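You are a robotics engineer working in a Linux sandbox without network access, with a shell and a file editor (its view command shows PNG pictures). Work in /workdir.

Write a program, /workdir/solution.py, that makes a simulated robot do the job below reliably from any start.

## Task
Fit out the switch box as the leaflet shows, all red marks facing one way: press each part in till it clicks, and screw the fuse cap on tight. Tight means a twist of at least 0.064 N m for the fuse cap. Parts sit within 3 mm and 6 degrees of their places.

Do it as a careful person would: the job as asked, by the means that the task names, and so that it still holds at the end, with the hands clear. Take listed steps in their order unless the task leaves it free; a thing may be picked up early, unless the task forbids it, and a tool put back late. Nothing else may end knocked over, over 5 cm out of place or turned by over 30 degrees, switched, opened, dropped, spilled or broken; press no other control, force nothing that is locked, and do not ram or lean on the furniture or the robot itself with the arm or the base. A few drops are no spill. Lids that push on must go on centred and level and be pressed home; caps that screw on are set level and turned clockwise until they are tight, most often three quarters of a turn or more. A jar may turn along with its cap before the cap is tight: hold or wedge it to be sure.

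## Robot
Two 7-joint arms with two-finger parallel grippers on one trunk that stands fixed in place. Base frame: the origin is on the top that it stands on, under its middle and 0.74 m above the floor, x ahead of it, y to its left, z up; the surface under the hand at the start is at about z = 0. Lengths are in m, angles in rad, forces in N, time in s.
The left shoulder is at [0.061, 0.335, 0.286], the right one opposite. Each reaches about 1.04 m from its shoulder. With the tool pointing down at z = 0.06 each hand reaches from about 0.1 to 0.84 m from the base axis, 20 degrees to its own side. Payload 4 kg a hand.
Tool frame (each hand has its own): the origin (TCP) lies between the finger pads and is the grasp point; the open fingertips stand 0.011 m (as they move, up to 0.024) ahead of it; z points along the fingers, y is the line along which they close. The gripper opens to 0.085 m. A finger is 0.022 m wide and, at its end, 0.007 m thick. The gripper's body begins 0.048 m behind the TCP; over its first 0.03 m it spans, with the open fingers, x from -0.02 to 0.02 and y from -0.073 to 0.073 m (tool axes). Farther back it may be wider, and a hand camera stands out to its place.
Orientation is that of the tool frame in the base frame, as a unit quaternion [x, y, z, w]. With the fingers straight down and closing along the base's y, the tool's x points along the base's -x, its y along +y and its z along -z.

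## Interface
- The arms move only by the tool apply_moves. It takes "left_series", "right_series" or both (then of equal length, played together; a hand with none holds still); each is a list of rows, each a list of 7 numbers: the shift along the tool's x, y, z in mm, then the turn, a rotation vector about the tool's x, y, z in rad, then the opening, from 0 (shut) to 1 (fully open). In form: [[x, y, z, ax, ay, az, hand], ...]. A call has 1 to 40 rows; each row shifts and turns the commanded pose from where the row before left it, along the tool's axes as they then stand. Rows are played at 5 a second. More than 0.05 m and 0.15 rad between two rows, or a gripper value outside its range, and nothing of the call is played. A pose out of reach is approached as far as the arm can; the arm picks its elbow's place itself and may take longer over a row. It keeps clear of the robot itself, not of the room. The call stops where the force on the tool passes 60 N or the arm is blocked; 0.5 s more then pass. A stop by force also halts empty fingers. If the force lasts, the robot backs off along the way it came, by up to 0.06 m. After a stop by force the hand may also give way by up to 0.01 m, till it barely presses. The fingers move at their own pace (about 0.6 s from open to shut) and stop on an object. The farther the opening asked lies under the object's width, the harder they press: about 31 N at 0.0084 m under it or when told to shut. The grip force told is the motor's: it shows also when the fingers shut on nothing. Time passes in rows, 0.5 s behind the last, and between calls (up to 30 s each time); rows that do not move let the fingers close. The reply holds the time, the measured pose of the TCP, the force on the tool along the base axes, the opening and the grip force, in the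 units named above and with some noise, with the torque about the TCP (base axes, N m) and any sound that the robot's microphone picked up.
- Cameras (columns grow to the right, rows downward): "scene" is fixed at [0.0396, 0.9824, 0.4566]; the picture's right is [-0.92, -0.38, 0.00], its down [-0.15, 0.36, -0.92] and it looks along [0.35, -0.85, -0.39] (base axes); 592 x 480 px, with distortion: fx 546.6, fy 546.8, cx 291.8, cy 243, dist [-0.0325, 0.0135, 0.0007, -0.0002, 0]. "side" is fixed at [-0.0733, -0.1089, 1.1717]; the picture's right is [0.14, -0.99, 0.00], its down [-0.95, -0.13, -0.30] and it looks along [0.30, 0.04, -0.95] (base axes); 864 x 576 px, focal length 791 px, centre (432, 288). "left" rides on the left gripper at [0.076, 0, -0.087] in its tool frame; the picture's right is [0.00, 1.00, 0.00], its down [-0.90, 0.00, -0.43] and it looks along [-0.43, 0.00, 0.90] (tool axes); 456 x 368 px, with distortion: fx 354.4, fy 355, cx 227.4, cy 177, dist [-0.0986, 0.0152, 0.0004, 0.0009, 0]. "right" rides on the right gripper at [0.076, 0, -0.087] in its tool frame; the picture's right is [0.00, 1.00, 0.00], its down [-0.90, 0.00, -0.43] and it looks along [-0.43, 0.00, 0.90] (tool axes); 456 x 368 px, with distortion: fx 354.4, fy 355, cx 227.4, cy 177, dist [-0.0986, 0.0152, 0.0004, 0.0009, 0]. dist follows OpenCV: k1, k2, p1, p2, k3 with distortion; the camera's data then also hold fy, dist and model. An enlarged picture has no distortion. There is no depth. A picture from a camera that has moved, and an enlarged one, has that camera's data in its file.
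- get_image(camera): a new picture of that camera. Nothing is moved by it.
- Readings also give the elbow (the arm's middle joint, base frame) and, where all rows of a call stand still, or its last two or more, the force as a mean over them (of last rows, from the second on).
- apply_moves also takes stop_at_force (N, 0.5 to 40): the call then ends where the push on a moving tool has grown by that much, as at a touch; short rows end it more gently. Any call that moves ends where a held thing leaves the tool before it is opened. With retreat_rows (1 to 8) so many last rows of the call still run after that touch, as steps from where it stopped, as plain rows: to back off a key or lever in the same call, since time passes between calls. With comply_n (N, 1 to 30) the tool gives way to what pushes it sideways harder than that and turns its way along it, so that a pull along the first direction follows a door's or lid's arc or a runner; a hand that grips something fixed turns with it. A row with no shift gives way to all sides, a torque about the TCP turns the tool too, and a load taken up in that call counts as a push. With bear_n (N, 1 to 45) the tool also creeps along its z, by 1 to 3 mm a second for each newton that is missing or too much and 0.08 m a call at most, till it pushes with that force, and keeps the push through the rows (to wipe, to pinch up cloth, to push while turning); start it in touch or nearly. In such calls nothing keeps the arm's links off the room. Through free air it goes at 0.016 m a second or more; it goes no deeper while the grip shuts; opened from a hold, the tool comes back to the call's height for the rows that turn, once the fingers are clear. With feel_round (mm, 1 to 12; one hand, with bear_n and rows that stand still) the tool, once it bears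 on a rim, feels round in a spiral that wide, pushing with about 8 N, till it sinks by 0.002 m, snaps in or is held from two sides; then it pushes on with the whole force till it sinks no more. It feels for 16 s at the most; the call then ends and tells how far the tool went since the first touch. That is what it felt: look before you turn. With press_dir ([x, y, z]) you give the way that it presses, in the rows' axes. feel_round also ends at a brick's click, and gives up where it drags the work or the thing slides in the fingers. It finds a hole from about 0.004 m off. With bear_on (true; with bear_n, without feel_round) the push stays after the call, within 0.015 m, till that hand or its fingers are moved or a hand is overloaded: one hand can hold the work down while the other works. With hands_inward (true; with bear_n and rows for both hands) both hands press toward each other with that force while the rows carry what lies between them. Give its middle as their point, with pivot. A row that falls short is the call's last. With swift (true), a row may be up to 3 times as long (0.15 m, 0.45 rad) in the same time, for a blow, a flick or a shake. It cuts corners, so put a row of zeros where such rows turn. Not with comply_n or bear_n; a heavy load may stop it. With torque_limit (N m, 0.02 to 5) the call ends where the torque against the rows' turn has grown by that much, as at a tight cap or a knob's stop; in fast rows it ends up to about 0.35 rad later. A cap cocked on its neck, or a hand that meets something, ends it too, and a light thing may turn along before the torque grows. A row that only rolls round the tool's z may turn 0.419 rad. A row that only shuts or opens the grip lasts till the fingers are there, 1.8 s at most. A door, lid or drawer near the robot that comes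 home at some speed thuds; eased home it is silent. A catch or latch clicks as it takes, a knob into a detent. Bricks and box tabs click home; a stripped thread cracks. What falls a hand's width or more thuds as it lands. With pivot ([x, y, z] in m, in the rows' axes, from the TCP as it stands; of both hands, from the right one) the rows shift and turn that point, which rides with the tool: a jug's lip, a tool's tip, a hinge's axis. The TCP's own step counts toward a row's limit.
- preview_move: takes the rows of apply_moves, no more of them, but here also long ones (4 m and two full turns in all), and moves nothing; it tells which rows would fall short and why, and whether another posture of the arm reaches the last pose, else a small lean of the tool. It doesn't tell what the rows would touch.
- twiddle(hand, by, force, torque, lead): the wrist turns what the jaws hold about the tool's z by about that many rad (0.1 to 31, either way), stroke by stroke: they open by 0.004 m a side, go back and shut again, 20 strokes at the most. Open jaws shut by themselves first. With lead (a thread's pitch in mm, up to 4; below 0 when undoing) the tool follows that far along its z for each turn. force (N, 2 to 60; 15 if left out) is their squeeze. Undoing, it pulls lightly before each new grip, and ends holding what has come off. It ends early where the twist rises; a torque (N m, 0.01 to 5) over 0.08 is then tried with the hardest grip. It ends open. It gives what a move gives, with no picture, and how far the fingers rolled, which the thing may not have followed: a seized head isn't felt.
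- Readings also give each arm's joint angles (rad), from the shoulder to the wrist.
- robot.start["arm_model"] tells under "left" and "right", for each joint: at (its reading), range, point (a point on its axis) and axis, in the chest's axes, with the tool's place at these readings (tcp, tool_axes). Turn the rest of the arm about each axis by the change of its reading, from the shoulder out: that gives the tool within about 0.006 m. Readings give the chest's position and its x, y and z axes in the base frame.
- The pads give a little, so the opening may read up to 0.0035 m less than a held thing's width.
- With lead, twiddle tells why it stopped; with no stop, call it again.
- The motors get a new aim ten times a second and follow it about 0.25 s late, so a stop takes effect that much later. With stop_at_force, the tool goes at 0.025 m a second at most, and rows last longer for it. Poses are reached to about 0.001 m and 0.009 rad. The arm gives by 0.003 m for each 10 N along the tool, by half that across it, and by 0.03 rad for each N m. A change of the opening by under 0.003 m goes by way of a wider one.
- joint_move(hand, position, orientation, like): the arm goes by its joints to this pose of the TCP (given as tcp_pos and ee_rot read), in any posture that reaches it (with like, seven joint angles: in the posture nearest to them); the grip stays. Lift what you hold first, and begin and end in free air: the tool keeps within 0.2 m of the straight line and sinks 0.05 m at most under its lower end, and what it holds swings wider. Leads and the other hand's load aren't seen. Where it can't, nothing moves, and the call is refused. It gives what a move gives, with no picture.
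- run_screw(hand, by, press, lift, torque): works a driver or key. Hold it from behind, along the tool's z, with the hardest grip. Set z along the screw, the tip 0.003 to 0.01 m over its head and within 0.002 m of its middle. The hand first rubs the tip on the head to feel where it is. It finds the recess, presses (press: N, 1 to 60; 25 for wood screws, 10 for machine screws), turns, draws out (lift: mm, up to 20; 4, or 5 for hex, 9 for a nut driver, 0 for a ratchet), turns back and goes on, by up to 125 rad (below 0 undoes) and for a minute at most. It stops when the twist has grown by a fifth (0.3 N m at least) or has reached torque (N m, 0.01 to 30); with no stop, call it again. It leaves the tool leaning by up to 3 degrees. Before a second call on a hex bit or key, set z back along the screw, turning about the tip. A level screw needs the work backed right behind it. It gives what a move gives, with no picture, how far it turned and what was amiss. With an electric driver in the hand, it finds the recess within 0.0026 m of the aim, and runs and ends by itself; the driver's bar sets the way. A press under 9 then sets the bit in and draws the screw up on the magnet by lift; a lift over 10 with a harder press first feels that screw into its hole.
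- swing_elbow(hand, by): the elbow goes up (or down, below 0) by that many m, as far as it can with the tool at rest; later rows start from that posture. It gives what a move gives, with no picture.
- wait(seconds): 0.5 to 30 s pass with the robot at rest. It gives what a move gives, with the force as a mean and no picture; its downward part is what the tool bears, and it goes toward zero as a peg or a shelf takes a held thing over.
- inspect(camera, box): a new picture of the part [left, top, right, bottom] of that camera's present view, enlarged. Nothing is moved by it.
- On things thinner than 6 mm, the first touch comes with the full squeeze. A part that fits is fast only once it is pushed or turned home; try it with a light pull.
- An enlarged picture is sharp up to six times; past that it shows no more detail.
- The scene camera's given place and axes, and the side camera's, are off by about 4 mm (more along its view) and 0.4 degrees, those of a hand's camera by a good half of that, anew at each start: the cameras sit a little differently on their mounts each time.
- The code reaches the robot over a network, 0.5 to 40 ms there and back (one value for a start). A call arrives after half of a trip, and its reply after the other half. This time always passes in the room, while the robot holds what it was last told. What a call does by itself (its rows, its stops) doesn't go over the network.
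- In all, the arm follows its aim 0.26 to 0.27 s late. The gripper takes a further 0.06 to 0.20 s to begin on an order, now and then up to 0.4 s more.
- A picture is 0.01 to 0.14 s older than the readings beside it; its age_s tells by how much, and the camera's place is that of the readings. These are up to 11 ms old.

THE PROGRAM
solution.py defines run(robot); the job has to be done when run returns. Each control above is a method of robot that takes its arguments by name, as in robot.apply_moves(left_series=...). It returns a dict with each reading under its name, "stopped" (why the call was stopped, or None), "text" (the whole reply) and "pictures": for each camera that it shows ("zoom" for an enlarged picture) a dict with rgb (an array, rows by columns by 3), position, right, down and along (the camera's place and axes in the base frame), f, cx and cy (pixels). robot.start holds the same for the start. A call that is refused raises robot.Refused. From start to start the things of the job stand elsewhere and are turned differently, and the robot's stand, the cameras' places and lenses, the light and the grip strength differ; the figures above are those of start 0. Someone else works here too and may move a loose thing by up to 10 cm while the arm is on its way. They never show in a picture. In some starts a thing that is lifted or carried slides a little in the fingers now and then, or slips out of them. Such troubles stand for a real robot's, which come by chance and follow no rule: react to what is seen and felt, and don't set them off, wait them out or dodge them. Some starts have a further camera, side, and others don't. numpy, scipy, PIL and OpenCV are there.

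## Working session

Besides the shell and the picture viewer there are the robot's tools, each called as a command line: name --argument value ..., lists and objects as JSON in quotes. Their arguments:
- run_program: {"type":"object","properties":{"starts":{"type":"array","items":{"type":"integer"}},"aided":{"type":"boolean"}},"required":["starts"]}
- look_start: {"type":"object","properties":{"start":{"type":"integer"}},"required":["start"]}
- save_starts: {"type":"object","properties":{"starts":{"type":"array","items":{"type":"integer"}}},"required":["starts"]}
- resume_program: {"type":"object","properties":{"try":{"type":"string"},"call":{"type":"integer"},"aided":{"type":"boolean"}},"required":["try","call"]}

Start 0 reads:
t: 0.0
left_tcp_pos: [0.4501, 0.0934, 0.2905]
left_ee_rot: [0.0, 1.0, 0.0, 0.0]
left_contact_force: [0.7, -0.6, 0.3]
left_ft_torque: [0.02, 0.0, -0.02]
left_finger_gap: 0.0853
left_grasp_force: 0.1
left_joint angles: [0.213, 0.417, -0.501, 1.44, 0.201, 1.337, 2.419]
left_elbow: [0.2244, 0.3016, 0.6717]
right_tcp_pos: [0.3745, -0.267, 0.3582]
right_ee_rot: [0.0, 1.0, 0.0, 0.0]
right_contact_force: [-0.7, 0.0, 0.1]
right_ft_torque: [-0.01, 0.02, -0.01]
right_finger_gap: 0.0851
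right_grasp_force: 0.0
right_joint angles: [2.07, -0.513, 1.272, 1.702, 0.489, 1.599, 2.318]
right_elbow: [0.1653, -0.5014, 0.6576]
chest position: [-0.0, 0.0, 0.2859]
chest axes: [[1.0, 0.0, 0.0], [0.0, 1.0, 0.0], [0.0, 0.0, 1.0]]
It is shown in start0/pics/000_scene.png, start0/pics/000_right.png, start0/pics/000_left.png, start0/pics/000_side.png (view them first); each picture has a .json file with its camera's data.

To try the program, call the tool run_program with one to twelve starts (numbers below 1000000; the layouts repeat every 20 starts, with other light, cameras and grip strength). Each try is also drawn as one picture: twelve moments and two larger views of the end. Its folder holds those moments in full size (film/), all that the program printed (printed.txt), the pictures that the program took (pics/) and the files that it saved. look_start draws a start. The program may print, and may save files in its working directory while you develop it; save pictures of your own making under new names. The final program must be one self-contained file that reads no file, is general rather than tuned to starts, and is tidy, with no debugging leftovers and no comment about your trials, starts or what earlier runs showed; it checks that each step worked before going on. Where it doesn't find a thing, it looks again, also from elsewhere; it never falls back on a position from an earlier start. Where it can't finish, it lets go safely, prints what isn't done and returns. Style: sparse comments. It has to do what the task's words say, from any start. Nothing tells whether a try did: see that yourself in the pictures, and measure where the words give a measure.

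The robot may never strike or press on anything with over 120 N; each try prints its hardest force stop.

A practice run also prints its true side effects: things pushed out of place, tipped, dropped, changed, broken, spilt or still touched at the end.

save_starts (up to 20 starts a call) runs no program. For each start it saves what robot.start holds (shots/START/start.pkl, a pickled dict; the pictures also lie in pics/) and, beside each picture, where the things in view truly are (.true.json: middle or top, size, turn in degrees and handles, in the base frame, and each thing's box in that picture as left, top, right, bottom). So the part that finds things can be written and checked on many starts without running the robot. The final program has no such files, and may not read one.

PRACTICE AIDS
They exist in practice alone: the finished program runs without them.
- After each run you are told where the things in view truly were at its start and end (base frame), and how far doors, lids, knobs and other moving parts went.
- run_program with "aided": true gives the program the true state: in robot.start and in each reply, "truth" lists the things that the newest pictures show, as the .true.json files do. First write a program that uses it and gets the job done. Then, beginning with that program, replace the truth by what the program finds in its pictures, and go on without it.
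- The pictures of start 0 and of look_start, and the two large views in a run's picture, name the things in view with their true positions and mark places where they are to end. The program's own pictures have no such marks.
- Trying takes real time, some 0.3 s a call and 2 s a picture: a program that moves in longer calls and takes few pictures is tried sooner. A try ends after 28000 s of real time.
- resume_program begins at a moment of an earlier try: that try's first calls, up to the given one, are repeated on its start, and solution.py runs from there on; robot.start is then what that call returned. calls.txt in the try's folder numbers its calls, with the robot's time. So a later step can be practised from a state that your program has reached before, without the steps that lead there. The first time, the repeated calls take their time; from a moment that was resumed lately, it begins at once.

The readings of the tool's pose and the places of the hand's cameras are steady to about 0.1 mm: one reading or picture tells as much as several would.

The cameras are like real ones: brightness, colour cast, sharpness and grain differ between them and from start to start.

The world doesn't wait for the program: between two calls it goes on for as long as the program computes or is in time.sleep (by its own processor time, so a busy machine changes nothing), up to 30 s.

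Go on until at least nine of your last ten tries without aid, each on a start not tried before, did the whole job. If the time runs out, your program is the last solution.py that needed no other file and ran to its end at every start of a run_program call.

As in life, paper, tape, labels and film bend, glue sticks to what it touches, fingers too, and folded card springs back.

```bash
cd /workdir; ls -laR . | head -50; for f in start0/pics/*.json; do echo $f; cat $f; echo; done; nproc; free -g; python3 -c "import cv2, scipy, numpy; print(cv2.__version__, scipy.__version__, numpy.__version__)"
```

```text
.:
total 16
drwxr-xr-x  4 agent agent 4096 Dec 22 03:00 .
drwxr-xr-x 22 root  root  4096 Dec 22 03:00 ..
drwxr-xr-x  2 agent agent 4096 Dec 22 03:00 pics
drwxr-xr-x  3 agent agent 4096 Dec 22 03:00 start0

./pics:
total 8
drwxr-xr-x 2 agent agent 4096 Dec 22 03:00 .
drwxr-xr-x 4 agent agent 4096 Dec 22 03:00 ..

./start0:
total 12
drwxr-xr-x 3 agent agent 4096 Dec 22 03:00 .
drwxr-xr-x 4 agent agent 4096 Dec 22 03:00 ..
drwxr-xr-x 2 agent agent 4096 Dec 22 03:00 pics

./start0/pics:
total 1472
drwxr-xr-x 2 agent agent   4096 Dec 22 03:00 .
drwxr-xr-x 3 agent agent   4096 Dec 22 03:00 ..
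-rw-r--r-- 1 agent agent    272 Jan  1  1970 000_left.json
-rw-r--r-- 1 agent agent 211164 Jan  1  1970 000_left.png
-rw-r--r-- 1 agent agent    271 Jan  1  1970 000_right.json
-rw-r--r-- 1 agent agent 197998 Jan  1  1970 000_right.png
-rw-r--r-- 1 agent agent    276 Jan  1  1970 000_scene.json
-rw-r--r-- 1 agent agent 374544 Jan  1  1970 000_scene.png
-rw-r--r-- 1 agent agent    200 Jan  1  1970 000_side.json
-rw-r--r-- 1 agent agent 690427 Jan  1  1970 000_side.png
start0/pics/000_left.json
{"position": [0.3742, 0.093, 0.3778], "right": [0.0004, 1.0, 0.0016], "down": [0.9022, -0.0011, 0.4312], "along": [0.4312, 0.0013, -0.9022], "f": 354.4, "cx": 227.4, "cy": 177.0, "fy": 355.0, "dist": [-0.0986, 0.0152, 0.0004, 0.0009, 0], "model": "radial", "age_s": 0.014}
start0/pics/000_right.json
{"position": [0.2993, -0.2676, 0.4438], "right": [0.0005, 1.0, 0.0019], "down": [0.902, -0.0014, 0.4318], "along": [0.4318, 0.0015, -0.902], "f": 354.4, "cx": 227.4, "cy": 177.0, "fy": 355.0, "dist": [-0.0986, 0.0152, 0.0004, 0.0009, 0], "model": "radial", "age_s": 0.04}
start0/pics/000_scene.json
{"position": [0.0396, 0.9824, 0.4566], "right": [-0.9248, -0.3805, 0.0], "down": [-0.148, 0.3598, -0.9212], "along": [0.3505, -0.8519, -0.3891], "f": 546.6, "cx": 291.8, "cy": 243.0, "fy": 546.8, "dist": [-0.0325, 0.0135, 0.0007, -0.0002, 0], "model": "radial", "age_s": 0.03}
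start0/pics/000_side.json
{"position": [-0.0733, -0.1089, 1.1717], "right": [0.1358, -0.9907, 0.0], "down": [-0.9458, -0.1296, -0.2979], "along": [0.2951, 0.0404, -0.9546], "f": 791.3, "cx": 432.0, "cy": 288.0, "age_s": 0.019}
2
               total        used        free      shared  buff/cache   available
Mem:               3           0           3           0           0           3
Swap:              0           0           0
4.12.0 1.16.1 2.3.5
```

View /workdir/start0/pics/000_scene.png

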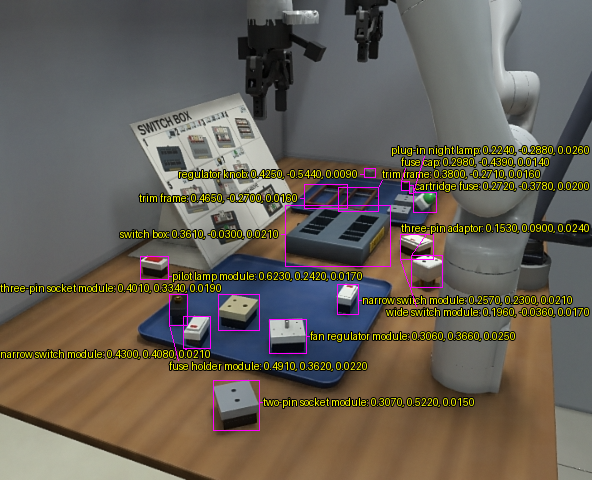

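View /workdir/start0/pics/000_side.png

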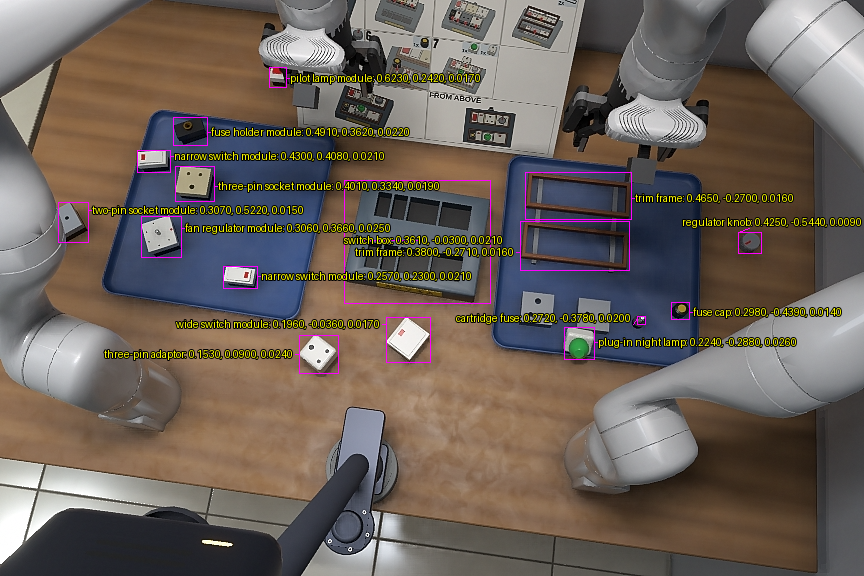

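View /workdir/start0/pics/000_left.png

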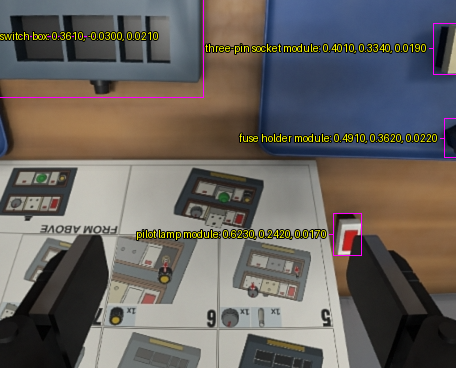

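View /workdir/start0/pics/000_right.png

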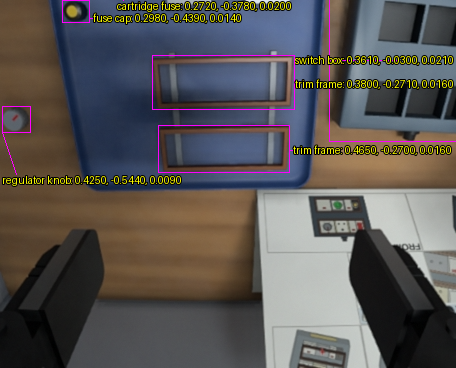

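save_starts --starts '[0,1,2,3,4,5,6,7,8,9,10,11,12,13,14,15,16,17,18,19]'

```text
shots/0: start.pkl, pics/000_scene.true.json, pics/000_right.true.json, pics/000_left.true.json, pics/000_side.true.json
shots/1: start.pkl, pics/000_scene.true.json, pics/000_right.true.json, pics/000_left.true.json, pics/000_side.true.json
shots/2: start.pkl, pics/000_scene.true.json, pics/000_right.true.json, pics/000_left.true.json, pics/000_side.true.json
shots/3: start.pkl, pics/000_scene.true.json, pics/000_right.true.json, pics/000_left.true.json, pics/000_side.true.json
shots/4: start.pkl, pics/000_scene.true.json, pics/000_right.true.json, pics/000_left.true.json, pics/000_side.true.json
shots/5: start.pkl, pics/000_scene.true.json, pics/000_right.true.json, pics/000_left.true.json, pics/000_side.true.json
shots/6: start.pkl, pics/000_scene.true.json, pics/000_right.true.json, pics/000_left.true.json, pics/000_side.true.json
shots/7: start.pkl, pics/000_scene.true.json, pics/000_right.true.json, pics/000_left.true.json, pics/000_side.true.json
shots/8: start.pkl, pics/000_scene.true.json, pics/000_right.true.json, pics/000_left.true.json, pics/000_side.true.json
shots/9: start.pkl, pics/000_scene.true.json, pics/000_right.true.json, pics/000_left.true.json, pics/000_side.true.json
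shots/10: start.pkl, pics/000_scene.true.json, pics/000_right.true.json, pics/000_left.true.json, pics/000_side.true.json
shots/11: start.pkl, pics/000_scene.true.json, pics/000_right.true.json, pics/000_left.true.json, pics/000_side.true.json
shots/12: start.pkl, pics/000_scene.true.json, pics/000_right.true.json, pics/000_left.true.json, pics/000_side.true.json
shots/13: start.pkl, pics/000_scene.true.json, pics/000_right.true.json, pics/000_left.true.json, pics/000_side.true.json
shots/14: start.pkl, pics/000_scene.true.json, pics/000_right.true.json, pics/000_left.true.json, pics/000_side.true.json
shots/15: start.pkl, pics/000_scene.true.json, pics/000_right.true.json, pics/000_left.true.json, pics/000_side.true.json
shots/16: start.pkl, pics/000_scene.true.json, pics/000_right.true.json, pics/000_left.true.json, pics/000_side.true.json
shots/17: start.pkl, pics/000_scene.true.json, pics/000_right.true.json, pics/000_left.true.json, pics/000_side.true.json
shots/18: start.pkl, pics/000_scene.true.json, pics/000_right.true.json, pics/000_left.true.json, pics/000_side.true.json
shots/19: start.pkl, pics/000_scene.true.json, pics/000_right.true.json, pics/000_left.true.json, pics/000_side.true.json
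```

```bash
cd /workdir; ls shots/0 shots/0/pics shots/1/pics; cat shots/0/pics/000_side.true.json; python3 -c "
import pickle
d=pickle.load(open('shots/0/start.pkl','rb'))
for k,v in d.items():
    if k=='pictures':
        for c,p in v.items(): print(c,{a:(b if a!='rgb' else b.shape) for a,b in p.items()})
    else: print(k,':',v)
"
```

```text
shots/0:
pics
start.pkl

shots/0/pics:
000_left.json
000_left.png
000_left.true.json
000_right.json
000_right.png
000_right.true.json
000_scene.json
000_scene.png
000_scene.true.json
000_side.json
000_side.png
000_side.true.json

shots/1/pics:
000_left.json
000_left.png
000_left.true.json
000_right.json
000_right.png
000_right.true.json
000_scene.json
000_scene.png
000_scene.true.json
000_side.json
000_side.png
000_side.true.json
{"time_s": 0.0, "things": [{"name": "cartridge fuse", "centre": [0.272, -0.378, 0.02], "size": [0.006, 0.006, 0.032], "yaw": -89.0, "tilt": 0, "foot_top_z": [0.004, 0.036], "box": [637, 316, 645, 324]}, {"name": "switch box", "centre": [0.361, -0.03, 0.021], "size": [0.2, 0.176, 0.042], "yaw": -92.0, "tilt": 0, "foot_top_z": [0.0, 0.042], "box": [344, 180, 490, 303]}, {"name": "pilot lamp module", "centre": [0.623, 0.242, 0.017], "size": [0.024, 0.045, 0.033], "yaw": 92.0, "tilt": 0, "foot_top_z": [0.0, 0.033], "box": [269, 67, 286, 87]}, {"name": "narrow switch module", "centre": [0.43, 0.408, 0.021], "size": [0.024, 0.045, 0.034], "yaw": 12.0, "tilt": 0, "foot_top_z": [0.004, 0.038], "box": [137, 150, 170, 172]}, {"name": "three-pin socket module", "centre": [0.401, 0.334, 0.019], "size": [0.049, 0.045, 0.03], "yaw": 92.0, "tilt": 0, "foot_top_z": [0.004, 0.034], "box": [175, 166, 214, 201]}, {"name": "fan regulator module", "centre": [0.306, 0.366, 0.025], "size": [0.049, 0.045, 0.041], "yaw": -153.0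, "tilt": 0, "foot_top_z": [0.004, 0.045], "box": [141, 216, 181, 257]}, {"name": "fuse holder module", "centre": [0.491, 0.362, 0.022], "size": [0.024, 0.045, 0.036], "yaw": -151.0, "tilt": 0, "foot_top_z": [0.004, 0.04], "box": [173, 117, 207, 145]}, {"name": "narrow switch module", "centre": [0.257, 0.23, 0.021], "size": [0.024, 0.045, 0.034], "yaw": -179.0, "tilt": 0, "foot_top_z": [0.004, 0.038], "box": [223, 266, 257, 288]}, {"name": "two-pin socket module", "centre": [0.307, 0.522, 0.015], "size": [0.049, 0.045, 0.03], "yaw": -49.0, "tilt": 0, "foot_top_z": [0.0, 0.03], "box": [58, 202, 88, 242]}, {"name": "wide switch module", "centre": [0.196, -0.036, 0.017], "size": [0.049, 0.045, 0.034], "yaw": -30.0, "tilt": 0, "foot_top_z": [0.0, 0.034], "box": [386, 317, 430, 362]}, {"name": "trim frame", "centre": [0.38, -0.271, 0.016], "size": [0.163, 0.059, 0.01], "yaw": -89.0, "tilt": 0, "foot_top_z": [0.011, 0.022], "box": [520, 221, 629, 270]}, {"name": "trim frame", "centre": [0.465, -0.27, 0.016], "size": [0.163, 0.059, 0.01], "yaw": -89.0, "tilt": 0, "foot_top_z": [0.011, 0.022], "box": [525, 172, 631, 219]}, {"name": "regulator knob", "centre": [0.425, -0.544, 0.009], "size": [0.03, 0.03, 0.017], "yaw": 38.0, "tilt": 0, "foot_top_z": [0.0, 0.017], "box": [738, 232, 761, 253]}, {"name": "fuse cap", "centre": [0.298, -0.439, 0.014], "size": [0.022, 0.022, 0.02], "yaw": -72.0, "tilt": 0, "foot_top_z": [0.004, 0.024], "box": [671, 302, 689, 319]}, {"name": "three-pin adaptor", "centre": [0.153, 0.09, 0.024], "size": [0.04, 0.042, 0.048], "yaw": -30.0, "tilt": 0, "foot_top_z": [0.0, 0.048], "box": [299, 335, 338, 373]}, {"name": "plug-in night lamp", "centre": [0.224, -0.288, 0.026], "size": [0.04, 0.034, 0.061], "yaw": -93.0, "tilt": 47, "foot_top_z": [-0.007, 0.06],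 "box": [564, 327, 594, 359]}]}stopped : None
text : t: 0.0
left_tcp_pos: [0.4501, 0.0934, 0.2905]
left_ee_rot: [0.0, 1.0, 0.0, 0.0]
left_contact_force: [0.7, -0.6, 0.3]
left_ft_torque: [0.02, 0.0, -0.02]
left_finger_gap: 0.0853
left_grasp_force: 0.1
left_joint angles: [0.213, 0.417, -0.501, 1.44, 0.201, 1.337, 2.419]
left_elbow: [0.2244, 0.3016, 0.6717]
right_tcp_pos: [0.3745, -0.267, 0.3582]
right_ee_rot: [0.0, 1.0, 0.0, 0.0]
right_contact_force: [-0.7, 0.0, 0.1]
right_ft_torque: [-0.01, 0.02, -0.01]
right_finger_gap: 0.0851
right_grasp_force: 0.0
right_joint angles: [2.07, -0.513, 1.272, 1.702, 0.489, 1.599, 2.318]
right_elbow: [0.1653, -0.5014, 0.6576]
chest position: [-0.0, 0.0, 0.2859]
chest axes: [[1.0, 0.0, 0.0], [0.0, 1.0, 0.0], [0.0, 0.0, 1.0]]
t : 0.0
left_tcp_pos : [0.4501, 0.0934, 0.2905]
left_ee_rot : [0.0, 1.0, 0.0, 0.0]
left_contact_force : [0.7, -0.6, 0.3]
left_ft_torque : [0.02, 0.0, -0.02]
left_finger_gap : 0.0853
left_grasp_force : 0.1
left_joint angles : [0.213, 0.417, -0.501, 1.44, 0.201, 1.337, 2.419]
left_elbow : [0.2244, 0.3016, 0.6717]
right_tcp_pos : [0.3745, -0.267, 0.3582]
right_ee_rot : [0.0, 1.0, 0.0, 0.0]
right_contact_force : [-0.7, 0.0, 0.1]
right_ft_torque : [-0.01, 0.02, -0.01]
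right_finger_gap : 0.0851
right_grasp_force : 0.0
right_joint angles : [2.07, -0.513, 1.272, 1.702, 0.489, 1.599, 2.318]
right_elbow : [0.1653, -0.5014, 0.6576]
chest position : [-0.0, 0.0, 0.2859]
chest axes : [[1.0, 0.0, 0.0], [0.0, 1.0, 0.0], [0.0, 0.0, 1.0]]
scene {'position': array([0.0396, 0.9824, 0.4566]), 'right': array([-0.9248, -0.3805,  0.    ]), 'down': array([-0.148 ,  0.3598, -0.9212]), 'along': array([ 0.3505, -0.8519, -0.3891]), 'f': 546.6, 'cx': 291.8, 'cy': 243.0, 'fy': 546.8, 'dist': array([-0.0325,  0.0135,  0.0007, -0.0002,  0.    ]), 'model': 'radial', 'age_s': 0.03, 'rgb': (480, 592, 3)}
right {'position': array([ 0.2993, -0.2676,  0.4438]), 'right': array([5.0e-04, 1.0e+00, 1.9e-03]), 'down': array([ 0.902 , -0.0014,  0.4318]), 'along': array([ 0.4318,  0.0015, -0.902 ]), 'f': 354.4, 'cx': 227.4, 'cy': 177.0, 'fy': 355.0, 'dist': array([-0.0986,  0.0152,  0.0004,  0.0009,  0.    ]), 'model': 'radial', 'age_s': 0.04, 'rgb': (368, 456, 3)}
left {'position': array([0.3742, 0.093 , 0.3778]), 'right': array([4.0e-04, 1.0e+00, 1.6e-03]), 'down': array([ 0.9022, -0.0011,  0.4312]), 'along': array([ 0.4312,  0.0013, -0.9022]), 'f': 354.4, 'cx': 227.4, 'cy': 177.0, 'fy': 355.0, 'dist': array([-0.0986,  0.0152,  0.0004,  0.0009,  0.    ]), 'model': 'radial', 'age_s': 0.014, 'rgb': (368, 456, 3)}
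side {'position': array([-0.0733, -0.1089,  1.1717]), 'right': array([ 0.1358, -0.9907,  0.    ]), 'down': array([-0.9458, -0.1296, -0.2979]), 'along': array([ 0.2951,  0.0404, -0.9546]), 'f': 791.3, 'cx': 432.0, 'cy': 288.0, 'age_s': 0.019, 'rgb': (576, 864, 3)}
arm_model : {'left': {'at': [0.21206, 0.41678, -0.50021, 1.4392, 0.20106, 1.33657, 2.41868], 'range': [[-3.05433, 3.05433], [-2.19911, 2.19911], [-3.05433, 3.05433], [0.03491, 2.53073], [-3.05433, 3.05433], [-2.04204, 2.04204], [-3.05433, 3.05433]], 'point': [[0.06, 0.33, -0.1283], [0.0611, 0.3353, 0.0], [0.1457, 0.3236, 0.1924], [0.2251, 0.3007, 0.386], [0.3732, 0.1617, 0.3389], [0.4504, 0.0935, 0.3143], [0.4502, 0.0933, 0.1468]], 'axis': [[0.0, 0.0, -1.0], [0.2105, 0.9776, 0.0], [0.3958, -0.0852, 0.9144], [0.6135, 0.7655, -0.1942], [0.7294, -0.6435, -0.2322], [0.6616, 0.7499, 0.0], [-0.0001, 0.0001, -1.0]], 'slides': [False, False, False, False, False, False, False], 'tcp': [0.4502, 0.0933, 0.0048], 'tool_axes': [[-1.0, -0.0001, 0.0001], [-0.0001, 1.0, 0.0001], [-0.0001, 0.0001, -1.0]]}, 'right': {'at': [2.07066, -0.51243, 1.27269, 1.70187, 0.48834, 1.5989, 2.31797], 'range': [[-3.05433, 3.05433], [-2.19911, 2.19911], [-3.05433, 3.05433], [0.03491, 2.53073], [-3.05433, 3.05433], [-2.04204, 2.04204], [-3.05433, 3.05433]], 'point': [[0.06, -0.33, -0.1283], [0.0647, -0.3274, 0.0], [0.1198, -0.4149, 0.1834], [0.165, -0.5017, 0.3697], [0.3024, -0.3451, 0.3787], [0.3743, -0.2673, 0.3818], [0.3743, -0.2671, 0.2143]], 'axis': [[0.0, 0.0, 1.0], [-0.8776, -0.4793, 0.0], [-0.235, 0.4303, -0.8715], [-0.6571, 0.5904, 0.4687], [-0.6794, -0.7332, -0.0289], [-0.7335, 0.6796, -0.0003], [-0.0007, -0.0003, 1.0]], 'slides': [False, False, False, False, False, False, False], 'tcp': [0.3744, -0.2671, 0.0723], 'tool_axes': [[-1.0, 0.0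, -0.0007], [0.0, 1.0, 0.0003], [0.0007, 0.0003, -1.0]]}}
```

```bash
cd /workdir; mkdir -p my; cat > my/mont.py <<'E'
import cv2, numpy as np, sys
def mont(files, cols, out, scale=1.0):
    ims=[cv2.imread(f) if isinstance(f,str) else f for f in files]
    ims=[cv2.resize(i,None,fx=scale,fy=scale,interpolation=cv2.INTER_AREA if scale<1 else cv2.INTER_CUBIC) for i in ims]
    h=max(i.shape[0] for i in ims); w=max(i.shape[1] for i in ims)
    rows=(len(ims)+cols-1)//cols
    M=np.zeros((rows*h,cols*w,3),np.uint8)
    for k,i in enumerate(ims):
        r,c=divmod(k,cols); M[r*h:r*h+i.shape[0],c*w:c*w+i.shape[1]]=i
    cv2.imwrite(out,M)
if __name__=='__main__':
    mont(sys.argv[4:],int(sys.argv[2]),sys.argv[1],float(sys.argv[3]))
E
python3 my/mont.py my/m1.png 2 1 shots/{0,1,2,3}/pics/000_side.png
python3 my/mont.py my/m2.png 3 1 shots/{0,1,2,3,4,5}/pics/000_scene.png
python3 - <<'E'
import json,pickle
for s in range(20):
    d=pickle.load(open(f'shots/{s}/start.pkl','rb'))
    print('---',s,list(d['pictures']),d['left_tcp_pos'],d['right_tcp_pos'],d['chest position'],d['pictures']['scene']['position'], d['pictures']['left']['f'], d['pictures']['left']['rgb'].shape,d['pictures']['scene']['rgb'].shape)
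    T={}
    for c in d['pictures']:
        for t in json.load(open(f'shots/{s}/pics/000_{c}.true.json'))['things']:
            T[(t['name'],tuple(t['centre']))]=t
    if s<6:
      for k in sorted(T): t=T[k]; print('  ',t['name'],t['centre'],t['size'],t['yaw'],t['tilt'],t['foot_top_z'])
E
```

```text
--- 0 ['scene', 'right', 'left', 'side'] [0.4501, 0.0934, 0.2905] [0.3745, -0.267, 0.3582] [-0.0, 0.0, 0.2859] [0.0396 0.9824 0.4566] 354.4 (368, 456, 3) (480, 592, 3)
   cartridge fuse [0.272, -0.378, 0.02] [0.006, 0.006, 0.032] -89.0 0 [0.004, 0.036]
   fan regulator module [0.306, 0.366, 0.025] [0.049, 0.045, 0.041] -153.0 0 [0.004, 0.045]
   fuse cap [0.298, -0.439, 0.014] [0.022, 0.022, 0.02] -72.0 0 [0.004, 0.024]
   fuse holder module [0.491, 0.362, 0.022] [0.024, 0.045, 0.036] -151.0 0 [0.004, 0.04]
   narrow switch module [0.257, 0.23, 0.021] [0.024, 0.045, 0.034] -179.0 0 [0.004, 0.038]
   narrow switch module [0.43, 0.408, 0.021] [0.024, 0.045, 0.034] 12.0 0 [0.004, 0.038]
   pilot lamp module [0.623, 0.242, 0.017] [0.024, 0.045, 0.033] 92.0 0 [0.0, 0.033]
   plug-in night lamp [0.224, -0.288, 0.026] [0.04, 0.034, 0.061] -93.0 47 [-0.007, 0.06]
   regulator knob [0.425, -0.544, 0.009] [0.03, 0.03, 0.017] 38.0 0 [0.0, 0.017]
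   switch box [0.361, -0.03, 0.021] [0.2, 0.176, 0.042] -92.0 0 [0.0, 0.042]
   three-pin adaptor [0.153, 0.09, 0.024] [0.04, 0.042, 0.048] -30.0 0 [0.0, 0.048]
   three-pin socket module [0.401, 0.334, 0.019] [0.049, 0.045, 0.03] 92.0 0 [0.004, 0.034]
   trim frame [0.38, -0.271, 0.016] [0.163, 0.059, 0.01] -89.0 0 [0.011, 0.022]
   trim frame [0.465, -0.27, 0.016] [0.163, 0.059, 0.01] -89.0 0 [0.011, 0.022]
   two-pin socket module [0.307, 0.522, 0.015] [0.049, 0.045, 0.03] -49.0 0 [0.0, 0.03]
   wide switch module [0.196, -0.036, 0.017] [0.049, 0.045, 0.034] -30.0 0 [0.0, 0.034]
--- 1 ['scene', 'right', 'left', 'side'] [0.4001, 0.2267, 0.3549] [0.4338, -0.1524, 0.2891] [-0.0, -0.0001, 0.2859] [0.1879 1.3628 0.3942] 354.4 (368, 456, 3) (480, 592, 3)
   blue parts tray [0.371, -0.22, 0.012] [0.31, 0.32, 0.023] -90.0 0 [0.0, 0.023]
   fan regulator module [0.387, 0.463, 0.025] [0.049, 0.045, 0.041] -136.0 0 [0.004, 0.045]
   fuse cap [0.624, -0.372, 0.01] [0.022, 0.022, 0.02] 44.0 0 [0.0, 0.02]
   fuse holder module [0.453, 0.486, 0.022] [0.024, 0.045, 0.036] -151.0 0 [0.004, 0.04]
   narrow switch module [0.226, 0.398, 0.021] [0.024, 0.045, 0.034] -173.0 0 [0.004, 0.038]
   narrow switch module [0.362, 0.309, 0.021] [0.024, 0.045, 0.034] -44.0 0 [0.004, 0.038]
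   pilot lamp module [0.159, 0.128, 0.017] [0.024, 0.045, 0.033] 142.0 0 [0.0, 0.033]
   plug-in night lamp [0.266, -0.171, 0.029] [0.04, 0.034, 0.061] -180.0 38 [-0.006, 0.064]
   regulator knob [0.374, -0.424, 0.009] [0.03, 0.03, 0.017] -173.0 0 [0.0, 0.017]
   switch box [0.41, 0.077, 0.021] [0.2, 0.176, 0.042] -88.0 0 [0.0, 0.042]
   three-pin adaptor [0.146, -0.009, 0.024] [0.04, 0.042, 0.048] 14.0 0 [0.0, 0.048]
   three-pin socket module [0.492, 0.41, 0.019] [0.049, 0.045, 0.03] 94.0 0 [0.004, 0.034]
   trim frame [0.386, -0.18, 0.016] [0.163, 0.059, 0.01] -90.0 0 [0.011, 0.022]
   trim frame [0.471, -0.18, 0.016] [0.163, 0.059, 0.01] -90.0 0 [0.011, 0.022]
   two-pin socket module [0.251, 0.286, 0.019] [0.049, 0.045, 0.03] -1.0 0 [0.004, 0.034]
   wide switch module [0.268, 0.108, 0.017] [0.049, 0.045, 0.034] -138.0 0 [0.0, 0.034]
--- 2 ['scene', 'right', 'left', 'side'] [0.4482, 0.1027, 0.2761] [0.4691, -0.3511, 0.2765] [-0.0002, -0.0, 0.2859] [0.5135 0.8905 0.5178] 354.4 (368, 456, 3) (480, 592, 3)
   fan regulator module [0.419, 0.212, 0.025] [0.049, 0.045, 0.041] 37.0 0 [0.004, 0.045]
   fuse cap [0.286, -0.447, 0.014] [0.022, 0.022, 0.02] 175.0 0 [0.004, 0.024]
   fuse holder module [0.276, 0.167, 0.022] [0.024, 0.045, 0.036] 137.0 0 [0.004, 0.04]
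   narrow switch module [0.04, 0.239, 0.017] [0.024, 0.045, 0.034] -35.0 0 [0.0, 0.034]
   narrow switch module [0.226, 0.38, 0.021] [0.024, 0.045, 0.034] -110.0 0 [0.004, 0.038]
   pilot lamp module [0.365, 0.483, 0.017] [0.024, 0.045, 0.033] 113.0 0 [0.0, 0.033]
   plug-in night lamp [0.248, -0.543, 0.031] [0.04, 0.034, 0.061] -38.0 0 [0.0, 0.061]
   regulator knob [0.518, -0.427, 0.009] [0.03, 0.03, 0.017] 84.0 0 [0.0, 0.017]
   switch box [0.303, 0.016, 0.021] [0.2, 0.176, 0.042] -177.0 0 [0.0, 0.042]
   switch box leaflet [0.579, -0.004, 0.133] [0.42, 0.193, 0.265] -90.0 0 [0.0, 0.265]
   three-pin adaptor [0.153, -0.018, 0.024] [0.04, 0.042, 0.048] -179.0 0 [0.0, 0.048]
   three-pin socket module [0.4, 0.402, 0.019] [0.049, 0.045, 0.03] 8.0 0 [0.004, 0.034]
   trim frame [0.336, -0.28, 0.016] [0.163, 0.059, 0.01] -90.0 0 [0.011, 0.022]
   trim frame [0.421, -0.28, 0.016] [0.163, 0.059, 0.01] -90.0 0 [0.011, 0.022]
   two-pin socket module [0.017, 0.118, 0.015] [0.049, 0.045, 0.03] 113.0 0 [0.0, 0.03]
   wide switch module [0.405, 0.303, 0.021] [0.049, 0.045, 0.034] 81.0 0 [0.004, 0.038]
--- 3 ['scene', 'right', 'left', 'side'] [0.3668, 0.0838, 0.3544] [0.4574, -0.2935, 0.3245] [-0.0, -0.0, 0.2859] [0.3044 1.0414 0.4918] 354.4 (368, 456, 3) (480, 592, 3)
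   cartridge fuse [0.276, -0.335, 0.02] [0.006, 0.006, 0.032] -90.0 0 [0.004, 0.036]
   fan regulator module [0.237, 0.552, 0.021] [0.049, 0.045, 0.041] -156.0 0 [0.0, 0.041]
   fuse cap [0.246, -0.475, 0.01] [0.022, 0.022, 0.02] 0.0 0 [0.0, 0.02]
   fuse holder module [0.449, 0.193, 0.022] [0.024, 0.045, 0.036] 111.0 0 [0.004, 0.04]
   narrow switch module [0.267, 0.026, 0.017] [0.024, 0.045, 0.034] -56.0 0 [0.0, 0.034]
   narrow switch module [0.423, 0.294, 0.021] [0.024, 0.045, 0.034] -42.0 0 [0.004, 0.038]
   pilot lamp module [0.18, 0.069, 0.017] [0.024, 0.045, 0.033] -50.0 0 [0.0, 0.033]
   plug-in night lamp [0.231, -0.186, 0.035] [0.04, 0.034, 0.061] 14.0 12 [0.0, 0.07]
   regulator knob [0.597, -0.407, 0.009] [0.03, 0.03, 0.017] 50.0 0 [0.0, 0.017]
   switch box [0.406, 0.041, 0.021] [0.2, 0.176, 0.042] -91.0 0 [0.0, 0.042]
   three-pin adaptor [0.301, -0.135, 0.029] [0.04, 0.042, 0.048] 17.0 9 [0.001, 0.057]
   three-pin socket module [0.472, 0.37, 0.019] [0.049, 0.045, 0.03] 42.0 0 [0.004, 0.034]
   trim frame [0.386, -0.23, 0.016] [0.163, 0.059, 0.01] -90.0 0 [0.011, 0.022]
   trim frame [0.471, -0.23, 0.016] [0.163, 0.059, 0.01] -90.0 0 [0.011, 0.022]
   two-pin socket module [0.24, 0.399, 0.019] [0.049, 0.045, 0.03] 75.0 0 [0.004, 0.034]
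   wide switch module [0.352, 0.38, 0.021] [0.049, 0.045, 0.034] 117.0 0 [0.004, 0.038]
--- 4 ['scene', 'right', 'left', 'side'] [0.5357, 0.0908, 0.2643] [0.3819, -0.2563, 0.3443] [-0.0002, 0.0, 0.2859] [0.177  0.9063 0.5326] 354.4 (368, 456, 3) (480, 592, 3)
   cartridge fuse [0.258, -0.355, 0.02] [0.006, 0.006, 0.032] -85.0 0 [0.004, 0.036]
   fan regulator module [0.371, 0.43, 0.025] [0.049, 0.045, 0.041] -125.0 0 [0.004, 0.045]
   fuse cap [0.205, -0.156, 0.014] [0.022, 0.022, 0.02] 88.0 0 [0.004, 0.024]
   fuse holder module [0.24, 0.323, 0.022] [0.024, 0.045, 0.036] 38.0 0 [0.004, 0.04]
   narrow switch module [0.354, 0.235, 0.021] [0.024, 0.045, 0.034] 116.0 0 [0.004, 0.038]
   narrow switch module [0.674, 0.299, 0.017] [0.024, 0.045, 0.034] 68.0 0 [0.0, 0.034]
   pilot lamp module [0.32, 0.357, 0.021] [0.024, 0.045, 0.033] -32.0 0 [0.004, 0.037]
   plug-in night lamp [0.216, -0.396, 0.035] [0.04, 0.034, 0.061] 99.0 0 [0.004, 0.065]
   regulator knob [0.419, -0.36, 0.013] [0.03, 0.03, 0.017] 71.0 0 [0.004, 0.021]
   switch box [0.269, 0.028, 0.021] [0.2, 0.176, 0.042] 76.0 0 [0.0, 0.042]
   three-pin adaptor [0.297, -0.404, 0.028] [0.04, 0.042, 0.048] 74.0 0 [0.004, 0.052]
   three-pin socket module [0.413, 0.326, 0.019] [0.049, 0.045, 0.03] 157.0 0 [0.004, 0.034]
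   trim frame [0.358, -0.241, 0.016] [0.163, 0.059, 0.01] -85.0 0 [0.011, 0.022]
   trim frame [0.443, -0.234, 0.016] [0.163, 0.059, 0.01] -85.0 0 [0.011, 0.022]
   two-pin socket module [0.464, 0.44, 0.019] [0.049, 0.045, 0.03] 124.0 0 [0.004, 0.034]
   wide switch module [0.471, 0.092, 0.017] [0.049, 0.045, 0.034] -142.0 0 [0.0, 0.034]
--- 5 ['scene', 'right', 'left', 'side'] [0.4097, 0.2089, 0.3519] [0.445, -0.1171, 0.2534] [-0.0001, -0.0002, 0.2857] [0.2642 1.2735 0.5926] 354.4 (368, 456, 3) (480, 592, 3)
   cartridge fuse [0.265, -0.334, 0.02] [0.006, 0.006, 0.032] -86.0 0 [0.004, 0.036]
   fan regulator module [0.419, 0.475, 0.025] [0.049, 0.045, 0.041] 82.0 0 [0.004, 0.045]
   fuse cap [0.314, -0.335, 0.014] [0.022, 0.022, 0.02] 55.0 0 [0.004, 0.024]
   fuse holder module [0.239, 0.368, 0.022] [0.024, 0.045, 0.036] 75.0 0 [0.004, 0.04]
   narrow switch module [0.363, 0.386, 0.021] [0.024, 0.045, 0.034] -178.0 0 [0.004, 0.038]
   narrow switch module [0.367, 0.267, 0.021] [0.024, 0.045, 0.034] 68.0 0 [0.004, 0.038]
   pilot lamp module [0.31, 0.32, 0.021] [0.024, 0.045, 0.033] 159.0 0 [0.004, 0.037]
   plug-in night lamp [0.259, -0.083, 0.02] [0.04, 0.034, 0.061] -112.0 90 [0.0, 0.04]
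   regulator knob [0.358, -0.506, 0.009] [0.03, 0.03, 0.017] -1.0 0 [0.0, 0.017]
   switch box [0.416, 0.059, 0.021] [0.2, 0.176, 0.042] -86.0 0 [0.0, 0.042]
   three-pin adaptor [0.173, -0.382, 0.021] [0.04, 0.042, 0.048] -70.0 90 [0.0, 0.042]
   three-pin socket module [0.24, 0.309, 0.019] [0.049, 0.045, 0.03] 173.0 0 [0.004, 0.034]
   trim frame [0.368, -0.222, 0.016] [0.163, 0.059, 0.01] -86.0 0 [0.011, 0.022]
   trim frame [0.452, -0.217, 0.016] [0.163, 0.059, 0.01] -86.0 0 [0.011, 0.022]
   two-pin socket module [0.256, -0.019, 0.015] [0.049, 0.045, 0.03] -62.0 0 [0.0, 0.03]
   wide switch module [0.448, 0.296, 0.021] [0.049, 0.045, 0.034] 11.0 0 [0.004, 0.038]
--- 6 ['scene', 'right', 'left', 'side'] [0.4437, 0.1207, 0.2722] [0.469, -0.2749, 0.3558] [-0.0, -0.0, 0.2858] [0.5759 0.7628 0.5161] 354.4 (368, 456, 3) (480, 592, 3)
--- 7 ['scene', 'right', 'left', 'side'] [0.4099, 0.4745, 0.2998] [0.3748, 0.0306, 0.3329] [0.0001, -0.0001, 0.286] [-0.4873  1.1785  0.6193] 354.4 (368, 456, 3) (480, 592, 3)
--- 8 ['scene', 'right', 'left', 'side'] [0.4406, 0.1309, 0.2685] [0.3767, -0.2638, 0.3534] [-0.0001, 0.0001, 0.2856] [0.2994 0.9055 0.3979] 354.4 (368, 456, 3) (480, 592, 3)
--- 9 ['scene', 'right', 'left', 'side'] [0.4477, 0.1053, 0.2726] [0.5041, -0.3138, 0.2856] [0.0, -0.0001, 0.2859] [-0.0248  0.9357  0.431 ] 354.4 (368, 456, 3) (480, 592, 3)
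--- 10 ['scene', 'right', 'left', 'side'] [0.3984, 0.2295, 0.2879] [0.4439, -0.121, 0.3403] [0.0, -0.0, 0.2855] [-0.0092  0.9858  0.4239] 354.4 (368, 456, 3) (480, 592, 3)
--- 11 ['scene', 'right', 'left', 'side'] [0.3668, 0.0833, 0.3447] [0.5277, -0.3744, 0.2797] [0.0, -0.0002, 0.2858] [0.5433 0.9608 0.399 ] 354.4 (368, 456, 3) (480, 592, 3)
--- 12 ['scene', 'right', 'left', 'side'] [0.4577, 0.2934, 0.2863] [0.3728, -0.0511, 0.3098] [0.0002, 0.0002, 0.2858] [0.3392 1.0751 0.3859] 354.4 (368, 456, 3) (480, 592, 3)
--- 13 ['scene', 'right', 'left', 'side'] [0.4297, 0.1633, 0.3574] [0.4377, -0.1407, 0.345] [-0.0001, -0.0001, 0.2858] [-0.4087  1.4896  0.6467] 354.4 (368, 456, 3) (480, 592, 3)
--- 14 ['scene', 'right', 'left', 'side'] [0.4903, 0.2344, 0.2744] [0.4296, -0.1643, 0.2868] [-0.0001, -0.0, 0.2855] [0.3056 1.0135 0.373 ] 354.4 (368, 456, 3) (480, 592, 3)
--- 15 ['scene', 'right', 'left', 'side'] [0.4414, 0.1293, 0.3355] [0.4304, -0.1619, 0.3339] [-0.0, 0.0, 0.2859] [0.2855 0.8565 0.5653] 354.4 (368, 456, 3) (480, 592, 3)
--- 16 ['scene', 'right', 'left', 'side'] [0.4435, 0.1218, 0.3403] [0.4873, -0.2411, 0.2615] [0.0001, 0.0, 0.2858] [0.2559 1.4302 0.6023] 354.4 (368, 456, 3) (480, 592, 3)
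--- 17 ['scene', 'right', 'left', 'side'] [0.4583, 0.0357, 0.3616] [0.4498, -0.3051, 0.3343] [0.0002, 0.0, 0.286] [0.2667 0.9041 0.503 ] 354.4 (368, 456, 3) (480, 592, 3)
--- 18 ['scene', 'right', 'left', 'side'] [0.4591, -0.0278, 0.3625] [0.4033, -0.6152, 0.3019] [-0.0001, -0.0, 0.2856] [0.3373 0.7296 0.5264] 354.4 (368, 456, 3) (480, 592, 3)
--- 19 ['scene', 'right', 'left', 'side'] [0.5115, 0.3877, 0.2722] [0.373, -0.0487, 0.3104] [0.0, -0.0003, 0.2857] [0.2891 0.8902 0.5236] 354.4 (368, 456, 3) (480, 592, 3)
```

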